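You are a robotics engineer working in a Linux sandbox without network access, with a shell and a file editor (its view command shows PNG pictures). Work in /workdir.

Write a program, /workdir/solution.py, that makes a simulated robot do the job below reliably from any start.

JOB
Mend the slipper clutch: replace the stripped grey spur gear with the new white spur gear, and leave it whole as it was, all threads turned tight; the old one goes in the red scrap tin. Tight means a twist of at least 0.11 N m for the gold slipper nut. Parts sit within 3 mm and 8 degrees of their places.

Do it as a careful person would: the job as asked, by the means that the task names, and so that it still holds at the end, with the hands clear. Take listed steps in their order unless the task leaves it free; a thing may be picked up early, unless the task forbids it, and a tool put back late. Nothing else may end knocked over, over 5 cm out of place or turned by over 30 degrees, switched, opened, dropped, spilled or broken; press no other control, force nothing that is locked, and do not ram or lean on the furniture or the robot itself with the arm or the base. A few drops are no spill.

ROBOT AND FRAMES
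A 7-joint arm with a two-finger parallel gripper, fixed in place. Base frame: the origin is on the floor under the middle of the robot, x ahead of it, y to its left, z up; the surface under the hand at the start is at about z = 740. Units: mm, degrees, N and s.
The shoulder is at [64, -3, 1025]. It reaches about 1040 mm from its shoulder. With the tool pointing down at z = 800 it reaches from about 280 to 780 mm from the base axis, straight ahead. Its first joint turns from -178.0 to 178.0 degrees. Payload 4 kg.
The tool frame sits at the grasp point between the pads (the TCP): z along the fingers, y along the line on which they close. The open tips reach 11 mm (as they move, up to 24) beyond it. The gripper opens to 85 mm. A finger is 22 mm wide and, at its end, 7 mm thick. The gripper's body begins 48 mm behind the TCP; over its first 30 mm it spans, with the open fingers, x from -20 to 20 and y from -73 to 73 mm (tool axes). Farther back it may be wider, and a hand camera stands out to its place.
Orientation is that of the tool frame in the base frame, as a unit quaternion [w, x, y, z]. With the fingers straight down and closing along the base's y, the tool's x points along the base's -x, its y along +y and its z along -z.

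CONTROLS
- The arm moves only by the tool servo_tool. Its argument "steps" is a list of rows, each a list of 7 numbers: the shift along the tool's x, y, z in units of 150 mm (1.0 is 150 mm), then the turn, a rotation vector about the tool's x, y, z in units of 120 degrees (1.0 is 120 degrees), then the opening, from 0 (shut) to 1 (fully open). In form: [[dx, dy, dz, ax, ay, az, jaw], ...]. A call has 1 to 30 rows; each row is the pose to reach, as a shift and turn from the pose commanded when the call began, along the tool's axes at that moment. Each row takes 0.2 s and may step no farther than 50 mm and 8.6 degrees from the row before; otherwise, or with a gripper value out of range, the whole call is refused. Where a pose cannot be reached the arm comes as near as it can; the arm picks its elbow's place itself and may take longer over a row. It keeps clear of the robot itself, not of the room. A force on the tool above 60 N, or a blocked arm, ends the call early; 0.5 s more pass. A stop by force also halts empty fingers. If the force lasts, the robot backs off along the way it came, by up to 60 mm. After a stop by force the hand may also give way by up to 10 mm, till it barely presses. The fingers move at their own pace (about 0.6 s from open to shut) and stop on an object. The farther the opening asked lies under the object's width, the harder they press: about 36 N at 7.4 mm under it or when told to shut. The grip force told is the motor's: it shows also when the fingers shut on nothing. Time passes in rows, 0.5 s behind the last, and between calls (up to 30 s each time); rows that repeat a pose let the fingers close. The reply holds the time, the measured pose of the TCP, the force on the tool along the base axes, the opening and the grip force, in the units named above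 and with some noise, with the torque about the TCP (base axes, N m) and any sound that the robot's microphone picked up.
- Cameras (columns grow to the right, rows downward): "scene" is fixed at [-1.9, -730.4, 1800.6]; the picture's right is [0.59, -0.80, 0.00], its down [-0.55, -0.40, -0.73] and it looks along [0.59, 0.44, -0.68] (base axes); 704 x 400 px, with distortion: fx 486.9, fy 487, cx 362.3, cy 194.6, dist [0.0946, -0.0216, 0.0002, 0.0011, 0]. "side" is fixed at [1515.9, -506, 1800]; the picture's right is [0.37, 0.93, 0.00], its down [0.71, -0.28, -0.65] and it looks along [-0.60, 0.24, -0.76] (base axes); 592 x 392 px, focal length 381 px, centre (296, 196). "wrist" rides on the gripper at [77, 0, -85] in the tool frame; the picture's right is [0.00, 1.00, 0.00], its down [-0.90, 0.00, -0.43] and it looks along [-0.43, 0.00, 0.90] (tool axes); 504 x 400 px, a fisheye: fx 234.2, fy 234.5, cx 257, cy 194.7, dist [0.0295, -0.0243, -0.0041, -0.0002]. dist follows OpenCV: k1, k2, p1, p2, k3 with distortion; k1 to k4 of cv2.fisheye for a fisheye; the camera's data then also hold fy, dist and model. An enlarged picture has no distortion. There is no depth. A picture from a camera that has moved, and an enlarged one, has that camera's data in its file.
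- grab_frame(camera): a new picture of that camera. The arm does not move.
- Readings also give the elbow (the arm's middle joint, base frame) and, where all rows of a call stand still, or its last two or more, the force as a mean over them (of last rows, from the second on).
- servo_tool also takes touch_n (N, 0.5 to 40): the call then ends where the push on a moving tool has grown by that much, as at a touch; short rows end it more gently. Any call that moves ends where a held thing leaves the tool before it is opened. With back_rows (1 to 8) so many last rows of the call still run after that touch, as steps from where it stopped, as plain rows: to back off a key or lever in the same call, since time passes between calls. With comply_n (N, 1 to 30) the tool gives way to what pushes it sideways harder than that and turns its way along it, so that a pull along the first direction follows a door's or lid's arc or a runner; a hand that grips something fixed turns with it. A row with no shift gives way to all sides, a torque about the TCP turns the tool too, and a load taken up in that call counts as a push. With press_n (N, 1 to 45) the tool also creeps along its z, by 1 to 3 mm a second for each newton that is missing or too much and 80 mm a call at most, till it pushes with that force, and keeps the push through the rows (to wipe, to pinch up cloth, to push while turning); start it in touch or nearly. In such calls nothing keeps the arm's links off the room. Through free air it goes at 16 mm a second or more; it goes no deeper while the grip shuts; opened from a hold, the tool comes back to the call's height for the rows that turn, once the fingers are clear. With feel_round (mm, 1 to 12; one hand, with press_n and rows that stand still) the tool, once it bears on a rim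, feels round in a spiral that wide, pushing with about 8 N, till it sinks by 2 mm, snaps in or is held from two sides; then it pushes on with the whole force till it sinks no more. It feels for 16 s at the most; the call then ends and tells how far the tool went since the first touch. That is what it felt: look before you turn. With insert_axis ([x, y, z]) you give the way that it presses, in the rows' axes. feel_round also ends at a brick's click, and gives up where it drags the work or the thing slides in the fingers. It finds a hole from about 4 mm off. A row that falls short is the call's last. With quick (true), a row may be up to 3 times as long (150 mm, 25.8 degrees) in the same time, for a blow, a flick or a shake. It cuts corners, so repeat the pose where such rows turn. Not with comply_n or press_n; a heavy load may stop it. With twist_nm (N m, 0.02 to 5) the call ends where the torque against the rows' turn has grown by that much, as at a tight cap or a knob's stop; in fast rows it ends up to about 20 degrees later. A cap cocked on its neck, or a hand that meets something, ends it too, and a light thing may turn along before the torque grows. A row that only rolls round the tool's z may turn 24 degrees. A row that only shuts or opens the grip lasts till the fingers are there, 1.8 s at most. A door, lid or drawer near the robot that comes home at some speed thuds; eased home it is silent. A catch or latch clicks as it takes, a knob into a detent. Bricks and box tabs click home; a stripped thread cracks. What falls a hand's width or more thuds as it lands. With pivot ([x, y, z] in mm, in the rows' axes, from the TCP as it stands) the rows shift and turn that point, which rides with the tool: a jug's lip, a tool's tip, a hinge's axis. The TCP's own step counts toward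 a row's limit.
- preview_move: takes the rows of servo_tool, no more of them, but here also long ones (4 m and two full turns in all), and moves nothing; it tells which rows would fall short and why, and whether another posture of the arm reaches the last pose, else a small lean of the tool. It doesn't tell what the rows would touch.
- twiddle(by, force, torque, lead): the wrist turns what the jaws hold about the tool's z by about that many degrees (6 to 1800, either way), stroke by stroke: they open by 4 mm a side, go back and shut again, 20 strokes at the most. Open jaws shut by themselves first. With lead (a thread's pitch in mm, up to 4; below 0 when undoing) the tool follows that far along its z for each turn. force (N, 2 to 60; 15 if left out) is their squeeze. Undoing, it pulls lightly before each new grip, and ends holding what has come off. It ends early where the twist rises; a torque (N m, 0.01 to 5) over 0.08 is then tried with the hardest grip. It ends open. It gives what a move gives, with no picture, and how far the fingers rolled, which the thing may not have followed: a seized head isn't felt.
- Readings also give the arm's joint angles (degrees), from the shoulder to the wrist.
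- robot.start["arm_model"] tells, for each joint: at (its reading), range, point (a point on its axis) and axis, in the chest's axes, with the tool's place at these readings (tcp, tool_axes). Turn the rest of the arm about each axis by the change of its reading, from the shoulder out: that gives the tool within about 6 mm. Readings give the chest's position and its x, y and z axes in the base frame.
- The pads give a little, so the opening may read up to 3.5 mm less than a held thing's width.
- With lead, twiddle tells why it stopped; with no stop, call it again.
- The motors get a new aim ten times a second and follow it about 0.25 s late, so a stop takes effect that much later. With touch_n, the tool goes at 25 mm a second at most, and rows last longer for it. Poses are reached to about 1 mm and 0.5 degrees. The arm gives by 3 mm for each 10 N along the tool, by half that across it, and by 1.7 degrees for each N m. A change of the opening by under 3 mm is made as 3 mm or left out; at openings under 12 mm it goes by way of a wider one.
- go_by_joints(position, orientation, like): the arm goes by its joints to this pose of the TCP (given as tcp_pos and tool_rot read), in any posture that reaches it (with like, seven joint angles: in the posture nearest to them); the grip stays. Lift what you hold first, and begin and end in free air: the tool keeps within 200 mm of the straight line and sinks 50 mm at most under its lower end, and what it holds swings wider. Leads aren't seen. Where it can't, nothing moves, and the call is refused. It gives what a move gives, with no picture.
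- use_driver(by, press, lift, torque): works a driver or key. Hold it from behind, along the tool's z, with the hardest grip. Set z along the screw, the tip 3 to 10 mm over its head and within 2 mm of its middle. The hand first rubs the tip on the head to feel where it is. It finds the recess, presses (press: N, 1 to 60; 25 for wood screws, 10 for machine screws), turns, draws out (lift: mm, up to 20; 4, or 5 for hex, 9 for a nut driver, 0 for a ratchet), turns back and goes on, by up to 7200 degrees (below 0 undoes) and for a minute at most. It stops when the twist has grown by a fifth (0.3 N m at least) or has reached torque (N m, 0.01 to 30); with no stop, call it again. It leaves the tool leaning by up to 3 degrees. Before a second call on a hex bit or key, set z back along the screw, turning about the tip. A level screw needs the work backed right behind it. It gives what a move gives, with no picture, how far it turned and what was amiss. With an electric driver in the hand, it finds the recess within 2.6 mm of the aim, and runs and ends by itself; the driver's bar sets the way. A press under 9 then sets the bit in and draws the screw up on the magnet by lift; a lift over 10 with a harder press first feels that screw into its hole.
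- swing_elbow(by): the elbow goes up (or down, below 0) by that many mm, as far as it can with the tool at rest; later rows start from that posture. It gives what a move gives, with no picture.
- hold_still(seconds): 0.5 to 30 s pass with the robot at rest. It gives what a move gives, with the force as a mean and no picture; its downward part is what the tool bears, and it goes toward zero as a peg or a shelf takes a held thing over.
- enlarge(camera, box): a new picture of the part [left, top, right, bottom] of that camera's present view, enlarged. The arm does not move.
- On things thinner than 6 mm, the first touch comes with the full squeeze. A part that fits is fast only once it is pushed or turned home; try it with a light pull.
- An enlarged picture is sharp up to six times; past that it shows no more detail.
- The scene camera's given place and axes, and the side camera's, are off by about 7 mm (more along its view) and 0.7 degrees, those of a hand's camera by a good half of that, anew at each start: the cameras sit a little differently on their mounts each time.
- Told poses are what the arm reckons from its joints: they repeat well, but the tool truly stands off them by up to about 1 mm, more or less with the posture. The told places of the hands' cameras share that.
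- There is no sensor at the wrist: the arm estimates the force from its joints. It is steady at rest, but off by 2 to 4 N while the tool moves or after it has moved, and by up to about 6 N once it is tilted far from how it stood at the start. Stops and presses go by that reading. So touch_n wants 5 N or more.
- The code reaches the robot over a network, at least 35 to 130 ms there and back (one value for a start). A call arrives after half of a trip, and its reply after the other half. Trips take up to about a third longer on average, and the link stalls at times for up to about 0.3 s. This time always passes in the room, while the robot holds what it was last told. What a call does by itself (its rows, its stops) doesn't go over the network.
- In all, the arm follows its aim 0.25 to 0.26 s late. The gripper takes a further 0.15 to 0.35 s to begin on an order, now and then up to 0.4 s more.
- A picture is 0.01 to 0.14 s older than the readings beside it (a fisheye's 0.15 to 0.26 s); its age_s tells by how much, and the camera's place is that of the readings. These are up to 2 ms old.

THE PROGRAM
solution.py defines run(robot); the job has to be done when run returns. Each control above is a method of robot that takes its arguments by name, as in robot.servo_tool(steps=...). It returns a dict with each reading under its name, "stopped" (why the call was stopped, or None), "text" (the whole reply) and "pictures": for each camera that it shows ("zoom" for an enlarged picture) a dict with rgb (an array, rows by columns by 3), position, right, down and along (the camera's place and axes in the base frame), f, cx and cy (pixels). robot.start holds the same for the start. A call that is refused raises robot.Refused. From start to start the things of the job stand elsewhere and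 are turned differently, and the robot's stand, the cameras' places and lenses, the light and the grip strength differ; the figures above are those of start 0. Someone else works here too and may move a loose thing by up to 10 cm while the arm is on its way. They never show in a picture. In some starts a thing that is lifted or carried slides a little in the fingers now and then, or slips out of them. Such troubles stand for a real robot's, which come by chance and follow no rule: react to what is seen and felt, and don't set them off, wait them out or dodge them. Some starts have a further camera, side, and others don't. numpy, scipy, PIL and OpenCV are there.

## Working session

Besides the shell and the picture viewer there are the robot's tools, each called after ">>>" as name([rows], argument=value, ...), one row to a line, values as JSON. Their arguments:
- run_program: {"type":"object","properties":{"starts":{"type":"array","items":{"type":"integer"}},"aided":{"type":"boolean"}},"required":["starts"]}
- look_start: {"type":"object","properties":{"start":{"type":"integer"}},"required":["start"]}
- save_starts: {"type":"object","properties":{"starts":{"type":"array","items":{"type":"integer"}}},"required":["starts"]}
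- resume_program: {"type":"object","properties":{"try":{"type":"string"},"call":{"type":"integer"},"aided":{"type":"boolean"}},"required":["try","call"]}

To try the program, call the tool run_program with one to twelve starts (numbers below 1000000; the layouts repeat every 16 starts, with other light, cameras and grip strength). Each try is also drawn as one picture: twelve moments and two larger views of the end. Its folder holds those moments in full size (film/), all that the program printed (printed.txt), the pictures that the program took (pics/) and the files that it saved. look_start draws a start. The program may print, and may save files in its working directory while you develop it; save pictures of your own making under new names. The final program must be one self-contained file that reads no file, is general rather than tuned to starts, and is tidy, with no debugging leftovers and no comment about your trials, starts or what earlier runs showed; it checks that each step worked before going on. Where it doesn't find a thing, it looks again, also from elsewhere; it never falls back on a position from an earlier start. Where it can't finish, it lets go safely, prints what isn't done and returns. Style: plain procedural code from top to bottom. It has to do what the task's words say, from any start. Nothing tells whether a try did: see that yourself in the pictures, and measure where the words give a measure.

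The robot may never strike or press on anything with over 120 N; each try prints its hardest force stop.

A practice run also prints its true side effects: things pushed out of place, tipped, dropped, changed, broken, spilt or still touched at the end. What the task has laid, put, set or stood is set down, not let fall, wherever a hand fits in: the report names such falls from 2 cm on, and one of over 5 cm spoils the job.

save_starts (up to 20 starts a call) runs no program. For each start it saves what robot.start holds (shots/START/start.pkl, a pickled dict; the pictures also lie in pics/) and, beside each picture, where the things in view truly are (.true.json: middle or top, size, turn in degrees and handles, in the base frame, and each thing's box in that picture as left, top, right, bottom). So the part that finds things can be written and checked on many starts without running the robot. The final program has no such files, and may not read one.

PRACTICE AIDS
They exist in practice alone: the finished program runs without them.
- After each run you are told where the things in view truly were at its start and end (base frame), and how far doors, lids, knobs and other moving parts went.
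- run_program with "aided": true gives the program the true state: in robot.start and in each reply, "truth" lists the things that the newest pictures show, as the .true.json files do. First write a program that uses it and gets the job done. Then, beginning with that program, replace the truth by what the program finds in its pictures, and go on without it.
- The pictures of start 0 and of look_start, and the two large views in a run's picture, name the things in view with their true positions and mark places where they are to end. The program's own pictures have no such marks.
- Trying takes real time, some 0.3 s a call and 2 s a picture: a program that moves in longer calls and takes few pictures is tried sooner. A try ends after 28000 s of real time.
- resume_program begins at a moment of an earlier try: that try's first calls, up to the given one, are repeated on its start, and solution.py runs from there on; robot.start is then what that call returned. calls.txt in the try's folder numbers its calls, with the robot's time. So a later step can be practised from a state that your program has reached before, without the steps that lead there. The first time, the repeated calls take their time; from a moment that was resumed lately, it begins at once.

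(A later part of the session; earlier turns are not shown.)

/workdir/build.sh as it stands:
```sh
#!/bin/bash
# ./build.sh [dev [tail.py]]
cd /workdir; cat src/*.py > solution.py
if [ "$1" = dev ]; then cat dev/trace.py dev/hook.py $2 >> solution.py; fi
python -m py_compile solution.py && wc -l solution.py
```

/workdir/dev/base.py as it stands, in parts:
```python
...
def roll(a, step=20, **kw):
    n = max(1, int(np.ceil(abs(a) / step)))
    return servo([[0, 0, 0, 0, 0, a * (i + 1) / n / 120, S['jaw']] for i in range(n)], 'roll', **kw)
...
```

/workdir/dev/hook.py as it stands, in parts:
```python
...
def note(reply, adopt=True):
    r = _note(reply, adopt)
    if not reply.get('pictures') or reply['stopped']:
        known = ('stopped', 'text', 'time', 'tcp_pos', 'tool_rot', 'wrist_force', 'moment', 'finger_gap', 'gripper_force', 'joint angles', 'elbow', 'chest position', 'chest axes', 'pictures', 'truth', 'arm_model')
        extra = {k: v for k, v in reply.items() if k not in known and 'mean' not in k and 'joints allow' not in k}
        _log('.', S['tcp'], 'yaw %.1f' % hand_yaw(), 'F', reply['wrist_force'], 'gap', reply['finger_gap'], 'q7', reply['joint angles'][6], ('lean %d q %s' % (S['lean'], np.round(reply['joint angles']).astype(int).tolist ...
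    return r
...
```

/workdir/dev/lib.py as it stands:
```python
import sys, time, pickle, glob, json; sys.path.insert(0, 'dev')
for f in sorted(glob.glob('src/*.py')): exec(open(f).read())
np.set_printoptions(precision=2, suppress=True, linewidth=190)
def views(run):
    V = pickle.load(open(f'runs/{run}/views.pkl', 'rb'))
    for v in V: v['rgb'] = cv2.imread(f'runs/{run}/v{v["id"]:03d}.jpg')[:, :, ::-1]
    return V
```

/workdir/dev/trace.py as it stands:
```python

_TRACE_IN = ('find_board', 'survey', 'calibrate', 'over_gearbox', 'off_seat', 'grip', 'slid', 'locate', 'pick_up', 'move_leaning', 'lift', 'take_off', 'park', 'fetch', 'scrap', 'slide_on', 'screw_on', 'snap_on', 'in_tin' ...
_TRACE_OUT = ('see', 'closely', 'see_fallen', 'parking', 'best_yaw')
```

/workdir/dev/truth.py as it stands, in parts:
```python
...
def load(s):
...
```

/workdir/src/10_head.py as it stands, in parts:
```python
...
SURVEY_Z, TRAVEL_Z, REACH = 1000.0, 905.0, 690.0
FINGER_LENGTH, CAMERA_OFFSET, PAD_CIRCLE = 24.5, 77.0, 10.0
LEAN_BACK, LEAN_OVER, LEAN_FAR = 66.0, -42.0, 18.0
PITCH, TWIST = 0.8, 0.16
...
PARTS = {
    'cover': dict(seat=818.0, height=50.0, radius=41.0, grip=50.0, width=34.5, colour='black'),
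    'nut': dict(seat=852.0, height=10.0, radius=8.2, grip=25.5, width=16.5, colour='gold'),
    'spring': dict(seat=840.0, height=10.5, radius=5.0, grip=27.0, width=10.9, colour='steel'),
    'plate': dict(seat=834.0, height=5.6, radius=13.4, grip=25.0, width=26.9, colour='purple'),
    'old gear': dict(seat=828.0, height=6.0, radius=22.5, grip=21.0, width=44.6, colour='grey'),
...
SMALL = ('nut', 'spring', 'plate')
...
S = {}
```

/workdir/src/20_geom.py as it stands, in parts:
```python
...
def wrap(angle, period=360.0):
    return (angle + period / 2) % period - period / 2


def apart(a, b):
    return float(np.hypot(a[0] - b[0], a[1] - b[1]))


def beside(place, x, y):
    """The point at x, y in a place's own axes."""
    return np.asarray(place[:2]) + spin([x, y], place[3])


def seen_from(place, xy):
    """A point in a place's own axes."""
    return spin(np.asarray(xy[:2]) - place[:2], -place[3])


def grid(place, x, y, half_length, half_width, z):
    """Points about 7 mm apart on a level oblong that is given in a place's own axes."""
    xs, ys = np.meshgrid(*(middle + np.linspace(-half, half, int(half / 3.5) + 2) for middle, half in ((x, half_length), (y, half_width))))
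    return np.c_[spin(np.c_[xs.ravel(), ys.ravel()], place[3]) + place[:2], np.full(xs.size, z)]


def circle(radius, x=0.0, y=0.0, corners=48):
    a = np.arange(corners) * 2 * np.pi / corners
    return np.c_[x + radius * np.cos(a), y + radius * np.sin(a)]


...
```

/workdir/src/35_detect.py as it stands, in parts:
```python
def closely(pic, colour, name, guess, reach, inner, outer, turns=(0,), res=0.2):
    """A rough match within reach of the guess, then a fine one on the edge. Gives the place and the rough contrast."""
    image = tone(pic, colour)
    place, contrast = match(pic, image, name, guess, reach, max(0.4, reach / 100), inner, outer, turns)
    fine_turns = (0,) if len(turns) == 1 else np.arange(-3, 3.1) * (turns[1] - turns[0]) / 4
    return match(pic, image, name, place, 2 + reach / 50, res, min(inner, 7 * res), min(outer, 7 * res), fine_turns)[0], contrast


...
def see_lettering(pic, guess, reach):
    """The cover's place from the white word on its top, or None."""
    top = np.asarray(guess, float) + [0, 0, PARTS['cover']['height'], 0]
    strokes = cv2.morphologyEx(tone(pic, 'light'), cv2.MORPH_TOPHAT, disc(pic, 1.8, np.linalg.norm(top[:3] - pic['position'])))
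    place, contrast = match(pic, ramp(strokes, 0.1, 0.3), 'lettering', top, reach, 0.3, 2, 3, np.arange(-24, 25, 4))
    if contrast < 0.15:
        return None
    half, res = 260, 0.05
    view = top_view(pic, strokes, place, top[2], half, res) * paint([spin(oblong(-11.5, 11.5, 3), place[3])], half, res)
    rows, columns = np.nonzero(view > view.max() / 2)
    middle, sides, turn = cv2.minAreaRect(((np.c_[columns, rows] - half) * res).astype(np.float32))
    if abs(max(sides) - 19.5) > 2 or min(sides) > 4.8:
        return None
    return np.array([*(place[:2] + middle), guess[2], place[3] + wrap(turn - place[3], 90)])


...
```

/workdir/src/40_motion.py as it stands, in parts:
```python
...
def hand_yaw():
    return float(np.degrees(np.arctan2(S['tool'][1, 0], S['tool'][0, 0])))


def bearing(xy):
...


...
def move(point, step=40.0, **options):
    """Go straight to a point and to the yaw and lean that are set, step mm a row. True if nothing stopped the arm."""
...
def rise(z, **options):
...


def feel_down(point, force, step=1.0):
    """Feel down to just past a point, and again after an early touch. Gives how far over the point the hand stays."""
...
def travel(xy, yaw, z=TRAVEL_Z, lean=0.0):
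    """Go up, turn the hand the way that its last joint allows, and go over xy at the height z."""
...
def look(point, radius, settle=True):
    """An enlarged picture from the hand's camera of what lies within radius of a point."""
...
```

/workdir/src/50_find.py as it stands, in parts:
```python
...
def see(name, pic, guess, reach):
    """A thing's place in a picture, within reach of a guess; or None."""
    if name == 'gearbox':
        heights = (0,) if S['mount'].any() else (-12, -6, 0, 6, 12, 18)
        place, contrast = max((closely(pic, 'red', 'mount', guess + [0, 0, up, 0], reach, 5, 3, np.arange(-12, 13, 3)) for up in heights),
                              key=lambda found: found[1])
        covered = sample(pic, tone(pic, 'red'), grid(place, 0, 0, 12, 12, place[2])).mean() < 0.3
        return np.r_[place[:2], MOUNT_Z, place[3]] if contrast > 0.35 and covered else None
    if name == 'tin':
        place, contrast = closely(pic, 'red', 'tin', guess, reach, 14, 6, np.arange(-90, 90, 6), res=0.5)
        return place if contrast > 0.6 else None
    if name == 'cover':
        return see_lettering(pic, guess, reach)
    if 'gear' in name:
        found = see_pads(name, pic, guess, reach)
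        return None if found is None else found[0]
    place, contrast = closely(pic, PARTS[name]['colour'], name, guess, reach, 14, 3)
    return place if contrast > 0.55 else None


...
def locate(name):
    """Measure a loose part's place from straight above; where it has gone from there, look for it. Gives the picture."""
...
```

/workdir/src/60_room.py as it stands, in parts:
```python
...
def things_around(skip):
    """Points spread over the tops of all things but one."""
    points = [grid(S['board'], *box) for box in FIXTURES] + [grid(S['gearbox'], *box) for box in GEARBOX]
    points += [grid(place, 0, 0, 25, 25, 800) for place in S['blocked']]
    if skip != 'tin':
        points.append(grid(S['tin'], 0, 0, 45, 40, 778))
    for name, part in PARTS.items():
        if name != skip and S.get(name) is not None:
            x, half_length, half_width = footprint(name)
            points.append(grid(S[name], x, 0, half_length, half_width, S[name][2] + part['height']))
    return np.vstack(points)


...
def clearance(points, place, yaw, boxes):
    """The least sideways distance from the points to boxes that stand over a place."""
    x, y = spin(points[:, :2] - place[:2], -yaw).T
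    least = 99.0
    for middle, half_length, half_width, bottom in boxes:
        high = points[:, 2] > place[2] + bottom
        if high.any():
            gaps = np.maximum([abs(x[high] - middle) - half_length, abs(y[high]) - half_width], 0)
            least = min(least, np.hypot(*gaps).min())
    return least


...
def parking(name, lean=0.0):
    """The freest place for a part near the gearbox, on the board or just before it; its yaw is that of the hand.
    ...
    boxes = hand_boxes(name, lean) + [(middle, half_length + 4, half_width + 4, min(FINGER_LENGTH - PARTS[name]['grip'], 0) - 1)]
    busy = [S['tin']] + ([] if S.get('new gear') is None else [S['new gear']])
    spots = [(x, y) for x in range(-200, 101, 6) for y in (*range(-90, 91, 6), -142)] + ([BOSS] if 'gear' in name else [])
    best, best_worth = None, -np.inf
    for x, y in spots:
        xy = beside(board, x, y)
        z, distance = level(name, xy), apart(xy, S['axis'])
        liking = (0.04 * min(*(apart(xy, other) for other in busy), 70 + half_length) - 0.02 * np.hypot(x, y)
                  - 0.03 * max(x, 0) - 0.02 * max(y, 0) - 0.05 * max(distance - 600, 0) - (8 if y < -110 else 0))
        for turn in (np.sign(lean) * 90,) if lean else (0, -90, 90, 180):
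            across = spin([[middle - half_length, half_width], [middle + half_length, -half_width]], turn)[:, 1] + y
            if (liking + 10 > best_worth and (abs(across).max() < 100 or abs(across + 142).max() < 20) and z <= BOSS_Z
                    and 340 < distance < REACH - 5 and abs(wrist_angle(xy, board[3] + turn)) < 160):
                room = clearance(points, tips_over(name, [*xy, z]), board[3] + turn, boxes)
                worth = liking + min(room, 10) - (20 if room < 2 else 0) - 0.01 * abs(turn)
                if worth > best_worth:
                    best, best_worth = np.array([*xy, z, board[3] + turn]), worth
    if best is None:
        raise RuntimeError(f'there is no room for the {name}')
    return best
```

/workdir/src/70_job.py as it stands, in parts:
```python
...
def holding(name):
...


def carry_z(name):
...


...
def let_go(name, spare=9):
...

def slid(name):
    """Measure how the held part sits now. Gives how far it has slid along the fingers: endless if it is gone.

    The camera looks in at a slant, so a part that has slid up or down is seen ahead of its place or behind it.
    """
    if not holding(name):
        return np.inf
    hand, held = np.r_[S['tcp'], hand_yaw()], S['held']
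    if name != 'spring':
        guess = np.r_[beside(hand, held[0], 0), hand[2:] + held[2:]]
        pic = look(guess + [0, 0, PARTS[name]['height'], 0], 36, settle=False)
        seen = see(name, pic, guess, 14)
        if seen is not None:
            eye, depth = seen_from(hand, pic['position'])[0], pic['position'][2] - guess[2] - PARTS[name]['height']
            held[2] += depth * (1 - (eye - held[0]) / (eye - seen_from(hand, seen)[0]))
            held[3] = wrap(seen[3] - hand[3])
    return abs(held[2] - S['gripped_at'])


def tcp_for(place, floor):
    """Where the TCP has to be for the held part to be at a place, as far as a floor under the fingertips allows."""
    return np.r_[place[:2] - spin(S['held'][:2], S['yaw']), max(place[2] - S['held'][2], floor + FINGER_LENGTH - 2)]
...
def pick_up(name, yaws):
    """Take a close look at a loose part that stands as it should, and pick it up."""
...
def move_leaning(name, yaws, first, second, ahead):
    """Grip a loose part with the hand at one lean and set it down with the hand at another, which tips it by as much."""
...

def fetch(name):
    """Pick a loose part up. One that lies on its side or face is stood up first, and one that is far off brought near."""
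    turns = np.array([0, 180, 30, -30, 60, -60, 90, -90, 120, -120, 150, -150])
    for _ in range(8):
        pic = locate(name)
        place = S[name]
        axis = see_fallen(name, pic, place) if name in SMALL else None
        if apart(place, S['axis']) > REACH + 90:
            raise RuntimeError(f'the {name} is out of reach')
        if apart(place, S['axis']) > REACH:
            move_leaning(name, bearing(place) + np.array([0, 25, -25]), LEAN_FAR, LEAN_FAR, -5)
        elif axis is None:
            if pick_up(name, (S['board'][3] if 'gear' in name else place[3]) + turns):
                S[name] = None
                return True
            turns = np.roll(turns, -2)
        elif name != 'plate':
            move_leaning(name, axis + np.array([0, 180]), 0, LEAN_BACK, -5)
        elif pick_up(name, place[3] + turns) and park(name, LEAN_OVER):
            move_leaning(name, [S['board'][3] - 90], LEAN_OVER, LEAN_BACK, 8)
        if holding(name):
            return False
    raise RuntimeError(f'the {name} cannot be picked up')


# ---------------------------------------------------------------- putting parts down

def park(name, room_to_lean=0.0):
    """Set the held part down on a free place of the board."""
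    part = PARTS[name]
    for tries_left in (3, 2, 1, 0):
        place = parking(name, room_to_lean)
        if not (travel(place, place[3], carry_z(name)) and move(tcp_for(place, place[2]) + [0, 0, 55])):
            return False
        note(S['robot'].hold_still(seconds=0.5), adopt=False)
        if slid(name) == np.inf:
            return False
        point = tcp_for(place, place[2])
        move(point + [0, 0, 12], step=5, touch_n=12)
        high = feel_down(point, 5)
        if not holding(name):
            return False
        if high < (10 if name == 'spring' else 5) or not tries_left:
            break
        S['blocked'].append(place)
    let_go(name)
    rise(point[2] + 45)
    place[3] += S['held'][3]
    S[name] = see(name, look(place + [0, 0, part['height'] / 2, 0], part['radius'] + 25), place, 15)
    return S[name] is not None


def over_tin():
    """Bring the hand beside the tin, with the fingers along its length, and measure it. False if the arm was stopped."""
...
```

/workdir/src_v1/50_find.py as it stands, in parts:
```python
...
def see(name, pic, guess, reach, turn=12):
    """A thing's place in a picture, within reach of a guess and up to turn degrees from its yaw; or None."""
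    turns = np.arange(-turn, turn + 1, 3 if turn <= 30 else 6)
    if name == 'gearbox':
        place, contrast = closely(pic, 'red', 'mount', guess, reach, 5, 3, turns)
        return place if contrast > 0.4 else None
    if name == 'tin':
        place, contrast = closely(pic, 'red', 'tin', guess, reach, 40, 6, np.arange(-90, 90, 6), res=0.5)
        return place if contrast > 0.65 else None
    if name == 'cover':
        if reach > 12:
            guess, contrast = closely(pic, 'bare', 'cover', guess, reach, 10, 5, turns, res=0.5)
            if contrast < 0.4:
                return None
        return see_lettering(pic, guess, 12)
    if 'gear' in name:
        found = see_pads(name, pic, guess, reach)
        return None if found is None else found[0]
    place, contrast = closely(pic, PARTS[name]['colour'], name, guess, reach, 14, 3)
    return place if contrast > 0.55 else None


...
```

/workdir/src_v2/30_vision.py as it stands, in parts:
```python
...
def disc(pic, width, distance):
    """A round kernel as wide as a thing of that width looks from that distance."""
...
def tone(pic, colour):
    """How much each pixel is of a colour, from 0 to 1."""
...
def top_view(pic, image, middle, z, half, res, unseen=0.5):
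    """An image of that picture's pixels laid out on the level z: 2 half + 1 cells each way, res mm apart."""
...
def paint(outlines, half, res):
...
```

```bash
cd /workdir && cat > dev/t_slides.py <<'E'
exec(open('dev/lib.py').read())
import re, os
# in-hand pose from truth at every picture taken while the fingers hold something
for d in sorted(sum([glob.glob('runs/%s_*'%a) for a in sys.argv[1:]],[])):
    if not os.path.exists(d+'/views.pkl'): continue
    V=pickle.load(open(d+'/views.pkl','rb'))
    L=open(d+'/log.txt').read().split('\n'); part=None; out=[]
    for k,l in enumerate(L):
        m=re.search(r' slid ([a-z ]+)$', l.rstrip())
        if not m: continue
        name=m[1]; m2=re.search(r'PIC (\d+)', L[k+1])
        if not m2: continue
        v=V[int(m2[1])]; t=v['truth'].get(name.split()[0])
        if t is None: out.append(f'{name}:?'); continue
        yaw=np.degrees(np.arctan2(v['tool'][1,0],v['tool'][0,0]))
        xy=seen_from([*v['tcp'],yaw],t); dz=t[2]-PARTS[name]['height']/2-v['tcp'][2]+PARTS[name]['grip']
        if name=='cover': xy=xy-[5.5,0]
        if abs(dz)>2.5 or np.hypot(*xy)>2.5 or 3<t[4]<177: out.append(f"[{l.split()[0]} {name} xy {xy.round(1)} dz {dz:.1f} tilt {t[4]} gap {v['gap']}]")
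    if out: print(d[5:], ' '.join(out))
E
python dev/t_slides.py 014 016 017 018 019 020 021 022 023 024
```

```text
024_start140 [74.2 cover xy [ 0.5 -0. ] dz -12.7 tilt 0 gap 32.4] [88.8 cover xy [1.4 1.9] dz -12.7 tilt 0 gap 32.4] [101.4 cover xy [-1.   2.6] dz 1.5 tilt 15 gap 32.4]
024_start141 [804.4 nut xy [0.3 0.6] dz 3.2 tilt 91 gap 16.4] [839.6 nut xy [ 0.5 -0.8] dz 3.4 tilt 91 gap 16.4] [879.0 nut xy [1.8 0.1] dz 3.0 tilt 90 gap 16.4] [913.9 nut xy [ 1.6 -0.4] dz 2.6 tilt 90 gap 16.4]
024_start145 [775.6 nut xy [ 1.3 -0.1] dz 3.0 tilt 90 gap 16.9] [811.0 nut xy [ 1.3 -0.1] dz 4.4 tilt 89 gap 16.4] [851.7 nut xy [ 0.8 -0.5] dz 2.7 tilt 90 gap 16.4]
```

```bash
cd /workdir && cat > dev/t_slides.py <<'E'
exec(open('dev/lib.py').read())
import re, os
n=0
for d in sorted(sum([glob.glob('runs/%s_*'%a) for a in sys.argv[1:]],[])):
    if not os.path.exists(d+'/views.pkl'): continue
    V=pickle.load(open(d+'/views.pkl','rb')); out=[]
    for v in V:
        for name,p in PARTS.items():
            t=v['truth'].get(name.split()[0])
            if t is None or abs(v['gap']-p['width'])>3.6 or np.linalg.norm(np.array(t[:3])-v['tcp'])>55: continue
            yaw=np.degrees(np.arctan2(v['tool'][1,0],v['tool'][0,0]))
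            xy=seen_from([*v['tcp'],yaw],t); dz=t[2]-p['height']/2-v['tcp'][2]+p['grip']
            if name=='cover': xy=xy-[5.5,0]
            n+=1
            if abs(dz)>3 or np.hypot(*xy)>2.8 or 3<t[4]<177: out.append(f"[p{v['id']} {name} xy {xy.round(1)} dz {dz:.1f} tilt {t[4]} gap {v['gap']}]")
    if out: print(d[5:], ' '.join(out)[:400])
print(n)
E
python dev/t_slides.py 014 016 017 018 019 020 021 022; cat dev/events.py; ls runs/022_start120; cat runs/022_start115/printed.txt | tail -20
```

```text
020_start102 [p64 cover xy [-0.2  3. ] dz 0.3 tilt 0 gap 32.5] [p65 cover xy [0.7 2.8] dz 0.1 tilt 0 gap 32.0] [p66 cover xy [0.7 2.8] dz 0.1 tilt 0 gap 32.0]
020_start103 [p67 cover xy [-2.7 -5.8] dz -0.8 tilt 0 gap 33.1] [p68 cover xy [-3.  -4.9] dz -0.3 tilt 0 gap 33.1] [p69 cover xy [-3.  -4.9] dz -0.3 tilt 0 gap 33.1]
020_start105 [p22 nut xy [ 1.5 -0.1] dz -3.6 tilt 1 gap 16.3] [p23 nut xy [ 1.  -0.4] dz -3.3 tilt 1 gap 16.3] [p53 spring xy [-0.5 -0.8] dz 3.6 tilt 1 gap 11.2] [p54 spring xy [-1.  -0.1] dz 3.5 tilt 1 gap 10.9] [p55 spring xy [-1.  -0.1] dz 3.5 tilt 1 gap 10.9]
020_start108 [p64 cover xy [ 0.2 -3.5] dz -0.6 tilt 0 gap 32.4] [p65 cover xy [-0.5 -3.8] dz -0.6 tilt 0 gap 32.4] [p66 cover xy [-0.5 -3.8] dz -0.6 tilt 0 gap 32.4]
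020_start109 [p23 nut xy [-0.4 -0.7] dz 3.4 tilt 1 gap 16.6]
020_start110 [p58 nut xy [-0.3 -0.3] dz -1.7 tilt 6 gap 16.9] [p59 nut xy [-0.8 -0.1] dz -1.1 tilt 6 gap 16.9] [p60 nut xy [-0.8 -0.1] dz -1.1 tilt 6 gap 16.9] [p64 cover xy [0.8 3.2] dz -0.7 tilt 0 gap 32.8]
020_start111 [p58 nut xy [-2.5  0.1] dz 0.8 tilt 4 gap 17.3] [p59 nut xy [-3.   0.6] dz 0.7 tilt 4 gap 17.3] [p60 nut xy [-3.   0.6] dz 0.7 tilt 4 gap 17.3]
021_start106 [p31 nut xy [-0.5  0.5] dz 3.3 tilt 1 gap 16.4] [p32 nut xy [-0.5  0.5] dz 3.3 tilt 1 gap 16.4] [p33 nut xy [-1.1 -0.6] dz 3.1 tilt 0 gap 16.4] [p36 nut xy [-0.5  0.1] dz 3.8 tilt 0 gap 16.4] [p37 nut xy [-1.   0.3] dz 3.3 tilt 1 gap 16.4] [p38 nut xy [-1.   0.3] dz 3.3 tilt 1 gap 16.4] [p39 nut xy [-0.8  0.5] dz 4.1 tilt 0 gap 16.4] [p40 nut xy [-0.8  0.5] dz 4.1 tilt 0 gap 16.4] [p41 nut xy [-0.
022_start115 [p48 spring xy [4.8 0.1] dz 0.4 tilt 93 gap 10.8]
022_start119 [p42 new gear xy [ 3.7 -0.2] dz 5.5 tilt 2 gap 44.5] [p43 new gear xy [ 3.7 -0.2] dz 6.5 tilt 2 gap 44.5]
022_start120 [p19 nut xy [-0.7  0.1] dz 3.1 tilt 0 gap 16.5] [p32 new gear xy [ 0.7 -0.4] dz 13.0 tilt 1 gap 43.2] [p33 new gear xy [ 0.7 -0.4] dz 13.0 tilt 1 gap 43.2]
022_start121 [p24 plate xy [-0.5 -0.3] dz 2.2 tilt 5 gap 27.4]
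022_start122 [p54 nut xy [-0.4  0.2] dz 4.1 tilt 0 gap 16.4] [p55 nut xy [-0.4  0.2] dz 4.1 tilt 0 gap 16.4] [p59 cover xy [-12.9  -0. ] dz -0.2 tilt 0 gap 32.4] [p60 cover xy [-12.9  -0. ] dz -0.2 tilt 0 gap 32.4]
493
# one line per run: everything out of the ordinary
import re, sys, glob
for d in sorted(glob.glob(f'runs/{sys.argv[1]}_*')):
    ev=[]; L=open(d+'/log.txt').read().split('\n'); started=False; cur=''; seat=[]
    for l in L:
        t=l[:6].strip(); b=re.sub(r' +',' ',l[6:]).strip()
        m=re.match(r'(take_off|fetch|park|scrap|slide_on|screw_on|snap_on) (.*)',b)
        if m: started=True; cur=m[1]+' '+m[2]
        if re.match(r'<- (take_off|fetch|park|scrap|slide_on|screw_on|snap_on|grip|check_hold|in_tin|over_gearbox|feel_round) False',b): ev.append(f'{t} {cur}: {b[3:30].split(" held")[0]}')
        if b.startswith('survey') and started: ev.append(f'{t} {b[:16]}')
        if b.startswith('feel_round') and 'nut' not in cur: ev.append(f'{t} {cur} feel_round')
        if b.startswith('see') and b.endswith('None'): ev.append(f'{t} {b.split(" [")[0]} None')
        if 'thud' in b: ev.append(f'{t} thud')
        if 'out of reach' in b: ev.append(f'{t} short')
        m=re.search(r'stopped in row \d+: (.{25})',b)
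        if m and not m[1].startswith(('the force on the tool cha','it sank and')): ev.append(f'{t} {m[1]}')
        m=re.match(r'<- off_seat (\S+)',b)
        if m: seat.append(m[1])
    print(d[5:], 'seats', ' '.join(seat), '|', '; '.join(ev)[:900])
calls.txt
film
film.png
log.txt
pics
printed.txt
solution.py
v000.jpg
v001.jpg
v002.jpg
v003.jpg
v004.jpg
v005.jpg
v006.jpg
v007.jpg
v008.jpg
v009.jpg
v010.jpg
v011.jpg
v012.jpg
v013.jpg
v014.jpg
v015.jpg
v016.jpg
v017.jpg
v018.jpg
v019.jpg
v020.jpg
v021.jpg
v022.jpg
v023.jpg
v024.jpg
v025.jpg
v026.jpg
v027.jpg
v028.jpg
v029.jpg
v030.jpg
v031.jpg
v032.jpg
v033.jpg
views.pkl
Not done: the spring cannot be picked up. Left to do: spring (slide_on), nut (screw_on), cover (snap_on)
sim 656.3 real 402 pics 156
```

```bash
cd /workdir && cp -r src src_v3 && python - <<'E'
import re
def sub(f, a, b):
    s=open(f).read(); assert s.count(a)==1, (f,a,s.count(a)); open(f,'w').write(s.replace(a,b))
sub('src/35_detect.py' if __import__('os').path.exists('src/35_detect.py') else '', "disc(pic, 1.8, np.linalg", "disc(pic, 4.5, np.linalg")
sub('src/35_detect.py', "if contrast < 0.15:", "if contrast < 0.4:")
E
cat > dev/c_small.py <<'E'
exec(open('dev/lib.py').read())
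import re, os
out=[]
for d in sorted(glob.glob('runs/02[34]*')+glob.glob('runs/02[5-9]*')+glob.glob('runs/03*')):
    if not os.path.exists(d+'/views.pkl'): continue
    V=pickle.load(open(d+'/views.pkl','rb'))
    for l in open(d+'/log.txt'):
        m=re.search(r'see (nut|plate|spring) <pic (\d+)> \[([^\]]*)\] (\d+) -> (?:\[([^\]]*)\]|None)', l)
        if not m: continue
        i=int(m[2]); v=dict(V[i]); tr=None
        for w in V[:i+1]: tr=w['truth'].get(m[1],tr)
        out.append(dict(name=m[1],run=d[5:],i=i,pic=v,guess=np.array(m[3].split(),float),reach=int(m[4]),old=None if m[5] is None else np.array(m[5].split(),float),truth=tr))
pickle.dump(out,open('dev/small.pkl','wb')); print(len(out), sum(o['old'] is not None for o in out))
E
python dev/c_small.py; cat > dev/t_s.py <<'E'
exec(open('dev/lib.py').read())
D=pickle.load(open('dev/small.pkl','rb'))
rows=[]
for o in D:
    n=o['name']
    if n=='spring' or o['truth'] is None: continue
    pic=dict(o['pic']); pic['rgb']=cv2.imread(f"runs/{o['run']}/v{o['i']:03d}.jpg")[:,:,::-1]
    t=o['truth']; g=o['guess']
    place,c=closely(pic,PARTS[n]['colour'],n,g,o['reach'],14,3)
    near=apart(t,g)<o['reach']+3
    if not near: rows.append((n,'neg',round(c,2),o['run'],o['i'])); continue
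    if apart(pic['position'],g)>45: continue
    R=PARTS[n]['radius']; half,res=int((R+6)/0.1),0.1
    blob=(top_view(pic,tone(pic,PARTS[n]['colour']),place,place[2]+R*0.8,half,res,0)>0.7).astype(np.uint8)*paint([circle(R+6)],half,res)
    _,lab,st,_=cv2.connectedComponentsWithStats(cv2.morphologyEx(blob,cv2.MORPH_CLOSE,np.ones((15,15))))
    pts=(np.argwhere(lab==1+st[1:,4].argmax())[:,::-1]-half)*res+place[:2]
    mid,sides,turn=cv2.minAreaRect(pts.astype(np.float32))
    rows.append((n,'tilt %d'%t[4],round(c,2),np.round(sorted(sides),1),'err %.1f %.1f'%(apart(mid,t),apart(place,t)),o['run'],o['i']))
for r in sorted(rows,key=lambda r:(r[0],r[1],r[2])): print(*r)
E
python dev/t_s.py | awk '{k=$1$2$3; if($2=="neg"){k=$1$2; last[k]=last[k]" "$3} else print} END{for(k in last) print k,last[k]}'
```

```text
236 207Traceback (most recent call last):
  File "/workdir/dev/t_s.py", line 16, in <module>
    pts=(np.argwhere(lab==1+st[1:,4].argmax())[:,::-1]-half)*res+place[:2]
                            ~~~~~~~~~~~~~~~^^
ValueError: attempt to get argmax of an empty sequence
```

```bash
cd /workdir && python - <<'E'
s=open('dev/t_s.py').read()
s=s.replace("    pts=(np","    if len(st)<2: rows.append((n,'tilt %d'%t[4],round(c,2),'EMPTY',o['run'],o['i'])); continue\n    pts=(np")
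open('dev/t_s.py','w').write(s)
E
python dev/t_s.py | awk '{if($2=="neg"){k=$1$2; last[k]=last[k]" "$3} else print} END{for(k in last) print k,last[k]}'
```

```text
nut tilt 0 0.75 [16.1 16.3] err 1.0 1.1 024_start144 21
nut tilt 0 0.76 [16.3 16.3] err 0.7 0.7 024_start143 65
nut tilt 0 0.79 [16.  16.5] err 0.3 0.3 024_start143 21
nut tilt 0 0.79 [16.  16.6] err 0.6 0.6 024_start143 66
nut tilt 0 0.87 [16.5 16.6] err 0.6 0.6 024_start141 78
nut tilt 0 0.87 [16.4 16.5] err 0.7 0.7 024_start145 21
nut tilt 0 0.88 [16.6 16.7] err 0.6 0.6 024_start141 21
nut tilt 0 0.88 [16.5 16.6] err 0.5 0.5 024_start141 77
nut tilt 0 0.88 [16.4 16.7] err 0.0 0.0 024_start142 21
nut tilt 0 0.88 [16.4 16.5] err 0.3 0.3 024_start142 61
nut tilt 0 0.88 [16.4 16.5] err 0.2 0.2 024_start142 62
nut tilt 180 0.86 [16.4 16.5] err 0.6 0.6 024_start145 78
nut tilt 180 0.86 [16.3 16.6] err 0.4 0.4 024_start145 80
nut tilt 180 0.86 [16.4 16.4] err 0.7 0.6 024_start145 82
nut tilt 180 0.87 [16.4 16.4] err 0.8 0.8 024_start145 77
nut tilt 180 0.87 [16.4 16.5] err 0.6 0.5 024_start145 79
nut tilt 180 0.87 [16.4 16.4] err 0.4 0.4 024_start145 81
nut tilt 180 0.87 [16.3 16.7] err 0.6 0.5 024_start145 83
nut tilt 180 0.87 [16.4 16.6] err 0.7 0.6 024_start145 84
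nut tilt 90 0.65 [10.4 16.4] err 0.6 3.0 024_start145 22
nut tilt 90 0.65 [10.2 16.4] err 0.4 2.9 024_start145 63
nut tilt 90 0.66 [10.1 16.2] err 0.6 2.2 024_start143 64
nut tilt 90 0.66 [10.2 16.5] err 0.4 0.6 024_start145 23
nut tilt 90 0.67 [10.2 16.2] err 0.7 0.8 024_start142 22
nut tilt 90 0.67 [10.2 16.1] err 0.3 0.4 024_start143 22
nut tilt 90 0.67 [10.4 16.1] err 0.8 3.0 024_start144 22
nut tilt 90 0.67 [10.2 16.3] err 0.5 2.0 024_start145 69
nut tilt 90 0.68 [10.5 16.4] err 1.3 1.4 024_start141 22
nut tilt 90 0.68 [10.6 16.4] err 1.1 3.3 024_start141 64
nut tilt 90 0.68 [10.5 16.3] err 0.6 2.7 024_start141 70
nut tilt 90 0.68 [10.5 16.3] err 0.3 2.5 024_start141 76
nut tilt 90 0.68 [10.4 16.2] err 0.7 2.0 024_start142 60
plate tilt 0 0.0 EMPTY 024_start145 35
plate tilt 0 0.76 [26.1 26.2] err 0.9 0.5 024_start143 51
plate tilt 0 0.9 [26.2 26.3] err 0.6 0.2 024_start145 37
plate tilt 0 0.92 [26.2 26.4] err 0.4 0.3 024_start142 48
plate tilt 0 0.92 [26.1 26.2] err 0.2 0.3 024_start145 38
plate tilt 0 0.92 [26.1 26.2] err 0.1 0.2 024_start145 50
plate tilt 0 0.93 [26.2 26.4] err 0.5 0.5 024_start142 36
plate tilt 0 0.93 [26.  26.2] err 0.3 0.3 024_start143 52
plate tilt 0 0.93 [26.2 26.2] err 1.5 1.3 024_start144 30
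plate tilt 0 0.93 [26.1 26.2] err 0.9 1.0 024_start145 31
plate tilt 0 0.93 [26.2 26.2] err 0.8 1.0 024_start145 51
plate tilt 0 0.94 [26.2 26.4] err 0.6 0.6 024_start141 30
plate tilt 0 0.94 [26.2 26.4] err 0.4 0.0 024_start141 51
plate tilt 0 0.94 [26.2 26.4] err 0.1 0.1 024_start141 52
plate tilt 0 0.94 [26.  26.2] err 0.6 0.6 024_start142 30
plate tilt 0 0.94 [26.1 26.3] err 0.9 0.8 024_start143 30
plate tilt 180 0.91 [26.1 26.1] err 0.8 0.8 024_start143 34
plate tilt 180 0.93 [26.3 26.4] err 0.7 0.7 024_start141 35
plate tilt 180 0.93 [26. 26.] err 1.0 0.9 024_start143 35
plate tilt 180 0.93 [26.1 26.1] err 0.9 0.9 024_start143 47
plate tilt 180 0.94 [26.2 26.4] err 0.2 0.5 024_start141 34
plate tilt 180 0.94 [26.2 26.3] err 0.3 0.3 024_start141 47
plate tilt 90 0.33 [ 7.4 26.1] err 1.5 1.8 024_start144 34
plate tilt 90 0.34 [ 7.5 26.2] err 1.5 1.8 024_start144 45
plate tilt 90 0.34 [ 7.6 26.2] err 1.5 1.8 024_start144 56
plate tilt 90 0.34 [ 7.5 26.2] err 1.5 1.7 024_start144 67
plate tilt 90 0.34 [ 7.5 26. ] err 1.7 1.8 024_start144 78
plateneg  0.0
nutneg  0.0 0.0
```

```bash
cd /workdir && cat > dev/ed.py <<'E'
import glob
def sub(a, b):
    hits=[f for f in glob.glob('/workdir/src/*.py') if a in open(f).read()]
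    assert len(hits)==1 and open(hits[0]).read().count(a)==1, (a,hits)
    s=open(hits[0]).read(); open(hits[0],'w').write(s.replace(a,b))
def redef(name, new):
    import re
    for f in glob.glob('/workdir/src/*.py'):
        s=open(f).read()
        m=re.search(r'^def %s\(.*?(?=^def |^# ---|\Z)'%name, s, re.S|re.M)
        if m:
            open(f,'w').write(s[:m.start()]+(new.strip('\n')+'\n\n\n' if new.strip() else '')+s[m.end():]); return
    raise KeyError(name)
E
python - <<'E'
import sys; sys.path.insert(0,'/workdir/dev')
from ed import *
redef('see_fallen', '''
def slopes(name, pic, place):
    """A small part's top from straight above, as complex numbers: the slope of the brightness, and where each cell lies."""
    half, res = 120, 0.1
    view = top_view(pic, tone(pic, 'light'), place, place[2] + PARTS[name]['height'], half, res)
    dy, dx = np.gradient(cv2.GaussianBlur(view, (0, 0), 1.5))
    steps = np.arange(-half, half + 1) * res
    return dx + 1j * dy, steps + 1j * steps[:, None]


def see_ribs(pic, place):
    """True if the plate shows the twelve ribs that only its top has."""
    slope, at = slopes('plate', pic, place)
    ring = (abs(at) > 7.5) & (abs(at) < 11.5)
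    way = at[ring] / abs(at[ring])
    edges = abs((slope[ring] / way).imag)
    return abs(np.sum(edges * way ** 12)) > 0.12 * edges.sum()


def see_fallen(name, pic, place):
    """From straight above: the place of a small part that lies on its side, with the yaw of its axis; or None.

    On its side the spring shows its coils as stripes, and the nut and the plate are narrower one way.
    """
    if name == 'spring':
        slope, at = slopes(name, pic, place)
        grain = slope[abs(at) < 4.3] ** 2
        return np.r_[place[:3], np.degrees(np.angle(grain.sum())) / 2] if abs(grain.sum()) > 0.3 * abs(grain).sum() else None
    radius, res = PARTS[name]['radius'], 0.2
    half = int((radius + 6) / res)
    view = top_view(pic, tone(pic, PARTS[name]['colour']), place, place[2] + radius, half, res, 0)
    _, patches = cv2.connectedComponents(cv2.morphologyEx((view > 0.7).astype(np.uint8), cv2.MORPH_CLOSE, np.ones((7, 7))))
    largest = 1 + np.bincount(patches.ravel(), minlength=2)[1:].argmax()
    middle, sides, turn = cv2.minAreaRect(((np.argwhere(patches == largest)[:, ::-1] - half) * res).astype(np.float32))
    if min(sides) >= 0.78 * max(sides):
        return None
    return np.array([*(place[:2] + middle), place[2], turn + (90 if sides[1] < sides[0] else 0)])
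''')
sub("return place if contrast > 0.55 else None", "return place if contrast > (0.25 if name == 'plate' else 0.55) else None")
redef('slid', '''
def slid(name):
    """Measure how the held part sits now. Gives how far it has slid along the fingers: endless if it is gone.

    The camera looks in at a slant, so a part that has slid up or down is seen ahead of its place or behind it.
    """
    if not holding(name):
        return np.inf
    hand, held = np.r_[S['tcp'], hand_yaw()], S['held']
    if name != 'spring':
        place = np.r_[beside(hand, held[0], 0), hand[2:] + held[2:]]
        pic = look(place + [0, 0, PARTS[name]['height'], 0], 36, settle=False)
        for up in (0, -7, 7, -14, 14):
            seen = see(name, pic, place + [0, 0, up, 0], 10)
            if seen is not None:
                eye, depth = seen_from(hand, pic['position'])[0], pic['position'][2] - seen[2] - PARTS[name]['height']
                held[2] += up + depth * (1 - (eye - held[0]) / (eye - seen_from(hand, seen)[0]))
                held[3] = wrap(seen[3] - hand[3])
                break
    return abs(held[2] - S['gripped_at'])
''')
redef('fetch', '''
def fetch(name):
    """Pick a loose part up. One that lies on its side or face is stood up first, and one that is far off brought near."""
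    turns = np.array([0, 180, 30, -30, 60, -60, 90, -90, 120, -120, 150, -150])
    for _ in range(8):
        pic = locate(name)
        fallen = see_fallen(name, pic, S[name]) if name in SMALL else None
        place = S[name] = S[name] if fallen is None else fallen
        beyond = apart(place, S['axis']) - REACH
        if beyond > 100:
            raise RuntimeError(f'the {name} is out of reach')
        if beyond > 0:
            move_leaning(name, bearing(place) + turns[abs(turns) <= 30] * 1.3, 3 + beyond / 5, 3 + beyond / 5, -5)
        elif fallen is not None:
            move_leaning(name, place[3] + turns[turns % 180 == 0], 0, LEAN_BACK, -5)
        elif name == 'plate' and not see_ribs(pic, place):
            if pick_up(name, place[3] + turns) and park(name, LEAN_OVER):
                move_leaning(name, [S['board'][3] - 90], LEAN_OVER, LEAN_BACK, 8)
        elif pick_up(name, (S['board'][3] if 'gear' in name else place[3]) + turns):
            S[name] = None
            return True
        if holding(name):
            return False
        turns = np.roll(turns, -1)
    raise RuntimeError(f'the {name} cannot be picked up')
''')
sub("LEAN_BACK, LEAN_OVER, LEAN_FAR = 66.0, -42.0, 18.0", "LEAN_BACK, LEAN_OVER = 66.0, -42.0")
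redef('park', '''
def park(name, room_to_lean=0.0):
    """Set the held part down on a free place of the board; where it meets something too early, on another one."""
    part = PARTS[name]
    for allowed in (10 if name == 'spring' else 5, 10, 20):
        place = parking(name, room_to_lean)
        if not (travel(place, place[3], carry_z(name)) and move(tcp_for(place, place[2]) + [0, 0, 55], step=25)):
            return False
        note(S['robot'].hold_still(seconds=0.5), adopt=False)
        if slid(name) == np.inf:
            return False
        point = tcp_for(place, place[2])
        move(point + [0, 0, 14], step=5, touch_n=12)
        if (feel_down(point, 5) > allowed and slid(name) == np.inf) or not holding(name):
            return False
        if feel_down(tcp_for(place, place[2]), 5) <= allowed:
            break
        S['blocked'].append(place)
    else:
        return False
    let_go(name)
    rise(point[2] + 45)
    place[3] += S['held'][3]
    S[name] = see(name, look(place + [0, 0, part['height'] / 2, 0], part['radius'] + 25), place, 15)
    return S[name] is not None
''')
sub("""    points += [grid(place, 0, 0, 25, 25, 800) for place in S['blocked']]
""", "")
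sub("""- 0.05 * max(distance - 600, 0) - (8 if y < -110 else 0))""", """- 0.05 * max(distance - 600, 0) - (8 if y < -110 else 0)
                  - sum(12 for other in S['blocked'] if apart(xy, other) < 30 + half_length))""")
sub("(20 if room < 2 else 0)", "(50 if room < 2 else 0)")
E
grep -n "feel_down" src/*.py | head -20
```

```text
src/40_motion.py:70:def feel_down(point, force, step=1.0):
src/70_job.py:107:        feel_down(point - [0, 0, 2], 6)
src/70_job.py:152:        if (feel_down(point, 5) > allowed and slid(name) == np.inf) or not holding(name):
src/70_job.py:154:        if feel_down(tcp_for(place, place[2]), 5) <= allowed:
src/70_job.py:199:    high = feel_down(point, 5, step=1.5)
src/70_job.py:222:        if feel_down(point, 8, step=2) < near_enough or not holding(name):
src/70_job.py:238:    feel_down(tip - [0, 0, 4], 5)
src/70_job.py:260:    if feel_down(point, 6) > 5 or not holding(name):
src/70_job.py:268:    feel_down(top, 5)
src/70_job.py:319:        feel_down(np.r_[S['aim'][:2], TABLE_Z + FINGER_LENGTH], 6, step=4)
```

```bash
cd /workdir && python - <<'E'
import sys; sys.path.insert(0,'/workdir/dev')
from ed import *
sub("""        if (feel_down(point, 5) > allowed and slid(name) == np.inf) or not holding(name):
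            return False
        if feel_down(tcp_for(place, place[2]), 5) <= allowed:
            break
""", """        if feel_down(point, 5) > allowed:
            slid(name)
        if not holding(name):
            return False
        if S['tcp'][2] <= tcp_for(place, place[2])[2] + allowed:
            break
""")
sub("""    rise(point[2] + 45)
    place[3] += S['held'][3]""", """    rise(S['tcp'][2] + 15)
    place[3] += S['held'][3]""")
sub("""            gaps = np.maximum([abs(x[high] - middle) - half_length, abs(y[high]) - half_width], 0)
            least = min(least, np.hypot(*gaps).min())""", """            gaps = np.array([abs(x[high] - middle) - half_length, abs(y[high]) - half_width])
            least = min(least, (np.hypot(*np.maximum(gaps, 0)) + np.minimum(gaps.max(0), 0)).min())""")
sub("to boxes that stand over a place.", "to boxes that stand over a place; below 0 where one lies inside.")
sub("liking + min(room, 10) - (50 if room < 2 else 0) - 0.01", "liking + min(room, 10) + 10 * min(room - 2, 0) - 0.01")
E
cat > dev/t_s2.py <<'E'
exec(open('dev/lib.py').read())
D=pickle.load(open('dev/small.pkl','rb'))
import collections; R=collections.Counter()
for o in D:
    n=o['name']
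    if o['truth'] is None: continue
    pic=dict(o['pic']); pic['rgb']=cv2.imread(f"runs/{o['run']}/v{o['i']:03d}.jpg")[:,:,::-1]
    t=o['truth']; g=o['guess']
    if apart(t,g)>o['reach']+3 or apart(pic['position'],g)>45: continue
    p=see(n,pic,g,15)
    if p is None: print('not seen',n,o['run'],o['i'],t); continue
    f=see_fallen(n,pic,p)
    R[n,'tilt %d'%(round(t[4]/90)*90),f is not None, see_ribs(pic,p) if n=='plate' else '']+=1
    if f is not None: print(n,o['run'],o['i'],t,f)
for k,v in sorted(R.items()): print(k,v)
E
python dev/t_s2.py; sed -n '/^def park/,/^def over_tin/p' src/70_job.py
```

```text
nut 024_start141 22 (649.0, -7.0, 759.0, 137.0, 90) [648.68  -8.15 750.    47.49]
spring 024_start141 26 (601.0, 17.0, 755.0, 134.0, 90) [600.3   16.43 750.    47.03]
spring 024_start141 58 (601.0, 17.0, 755.0, 134.0, 90) [600.28  16.19 750.    47.5 ]
nut 024_start141 64 (649.0, -7.0, 759.0, 137.0, 90) [648.77  -8.16 750.    45.  ]
nut 024_start141 70 (656.0, -5.0, 758.0, 134.0, 90) [656.29  -5.66 750.    42.71]
nut 024_start141 76 (656.0, -5.0, 758.0, 134.0, 90) [656.15  -5.32 750.    45.  ]
nut 024_start142 22 (354.0, -413.0, 759.0, 92.0, 90) [ 354.04 -413.71  750.      1.68]
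spring 024_start142 26 (361.0, -476.0, 756.0, -91.0, 90) [ 362.28 -476.37  750.      0.66]
spring 024_start142 54 (361.0, -476.0, 756.0, -91.0, 90) [ 362.45 -476.55  750.      0.66]
nut 024_start142 60 (354.0, -413.0, 759.0, 92.0, 90) [ 354.39 -413.65  750.      0.  ]
nut 024_start143 22 (305.0, -462.0, 759.0, 90.0, 90) [ 304.98 -462.37  750.    180.  ]
spring 024_start143 26 (312.0, -520.0, 755.0, 88.0, 90) [ 311.35 -520.8   750.     -1.27]
spring 024_start143 58 (312.0, -520.0, 755.0, 88.0, 90) [ 311.07 -520.98  750.      1.8 ]
nut 024_start143 64 (305.0, -462.0, 759.0, 90.0, 90) [ 305.37 -462.4   750.    180.  ]
nut 024_start144 22 (536.0, 354.0, 759.0, -179.0, 90) [536.59 353.45 750.    90.  ]
spring 024_start144 26 (589.0, 338.0, 756.0, 180.0, 90) [589.07 335.7  750.   -85.36]
plate 024_start144 34 (560.0, 294.0, 754.0, 0.0, 90) [560.47 292.58 740.    89.38]
plate 024_start144 45 (560.0, 294.0, 754.0, 0.0, 90) [560.67 292.51 740.    90.  ]
plate 024_start144 56 (560.0, 294.0, 754.0, 0.0, 90) [560.36 292.5  740.    89.2 ]
plate 024_start144 67 (560.0, 294.0, 754.0, 0.0, 90) [560.53 292.47 740.    89.33]
plate 024_start144 78 (560.0, 294.0, 754.0, 0.0, 90) [560.42 292.29 740.    90.  ]
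nut 024_start145 22 (690.0, -144.0, 759.0, 137.0, 90) [ 689.4  -143.9   750.     47.12]
nut 024_start145 23 (690.0, -144.0, 759.0, 137.0, 90) [ 689.67 -143.74  750.     46.64]
spring 024_start145 27 (643.0, -167.0, 746.0, -45.0, 90) [ 642.15 -166.49  740.     49.62]
not seen plate 024_start145 35 (688.0, -206.0, 743.0, -136.0, 0)
spring 024_start145 57 (643.0, -167.0, 746.0, -45.0, 90) [ 642.12 -166.86  740.     50.37]
nut 024_start145 63 (690.0, -144.0, 759.0, 137.0, 90) [ 689.61 -144.04  750.     45.  ]
nut 024_start145 69 (670.0, -114.0, 758.0, 135.0, 90) [ 670.34 -113.6   750.     45.  ]
('nut', 'tilt 0', False, '') 11
('nut', 'tilt 180', False, '') 8
('nut', 'tilt 90', True, '') 13
('plate', 'tilt 0', False, np.True_) 15
('plate', 'tilt 180', False, np.False_) 6
('plate', 'tilt 90', True, np.False_) 1
('plate', 'tilt 90', True, np.True_) 4
('spring', 'tilt 0', False, '') 5
('spring', 'tilt 180', False, '') 4
('spring', 'tilt 90', True, '') 9
def park(name, room_to_lean=0.0):
    """Set the held part down on a free place of the board; where it meets something too early, on another one."""
    part = PARTS[name]
    for allowed in (10 if name == 'spring' else 5, 10, 20):
        place = parking(name, room_to_lean)
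        if not (travel(place, place[3], carry_z(name)) and move(tcp_for(place, place[2]) + [0, 0, 55], step=25)):
            return False
        note(S['robot'].hold_still(seconds=0.5), adopt=False)
        if slid(name) == np.inf:
            return False
        point = tcp_for(place, place[2])
        move(point + [0, 0, 14], step=5, touch_n=12)
        if feel_down(point, 5) > allowed:
            slid(name)
        if not holding(name):
            return False
        if S['tcp'][2] <= tcp_for(place, place[2])[2] + allowed:
            break
        S['blocked'].append(place)
    else:
        return False
    let_go(name)
    rise(S['tcp'][2] + 15)
    place[3] += S['held'][3]
    S[name] = see(name, look(place + [0, 0, part['height'] / 2, 0], part['radius'] + 25), place, 15)
    return S[name] is not None


def over_tin():
```

```bash
cd /workdir && sed -i "s/'see_fallen', 'parking'/'see_fallen', 'see_ribs', 'parking'/" dev/trace.py && sed -i 's/check_hold|/pick_up|lift|/' dev/events.py && ./build.sh dev
```

```text
1195 solution.py
```

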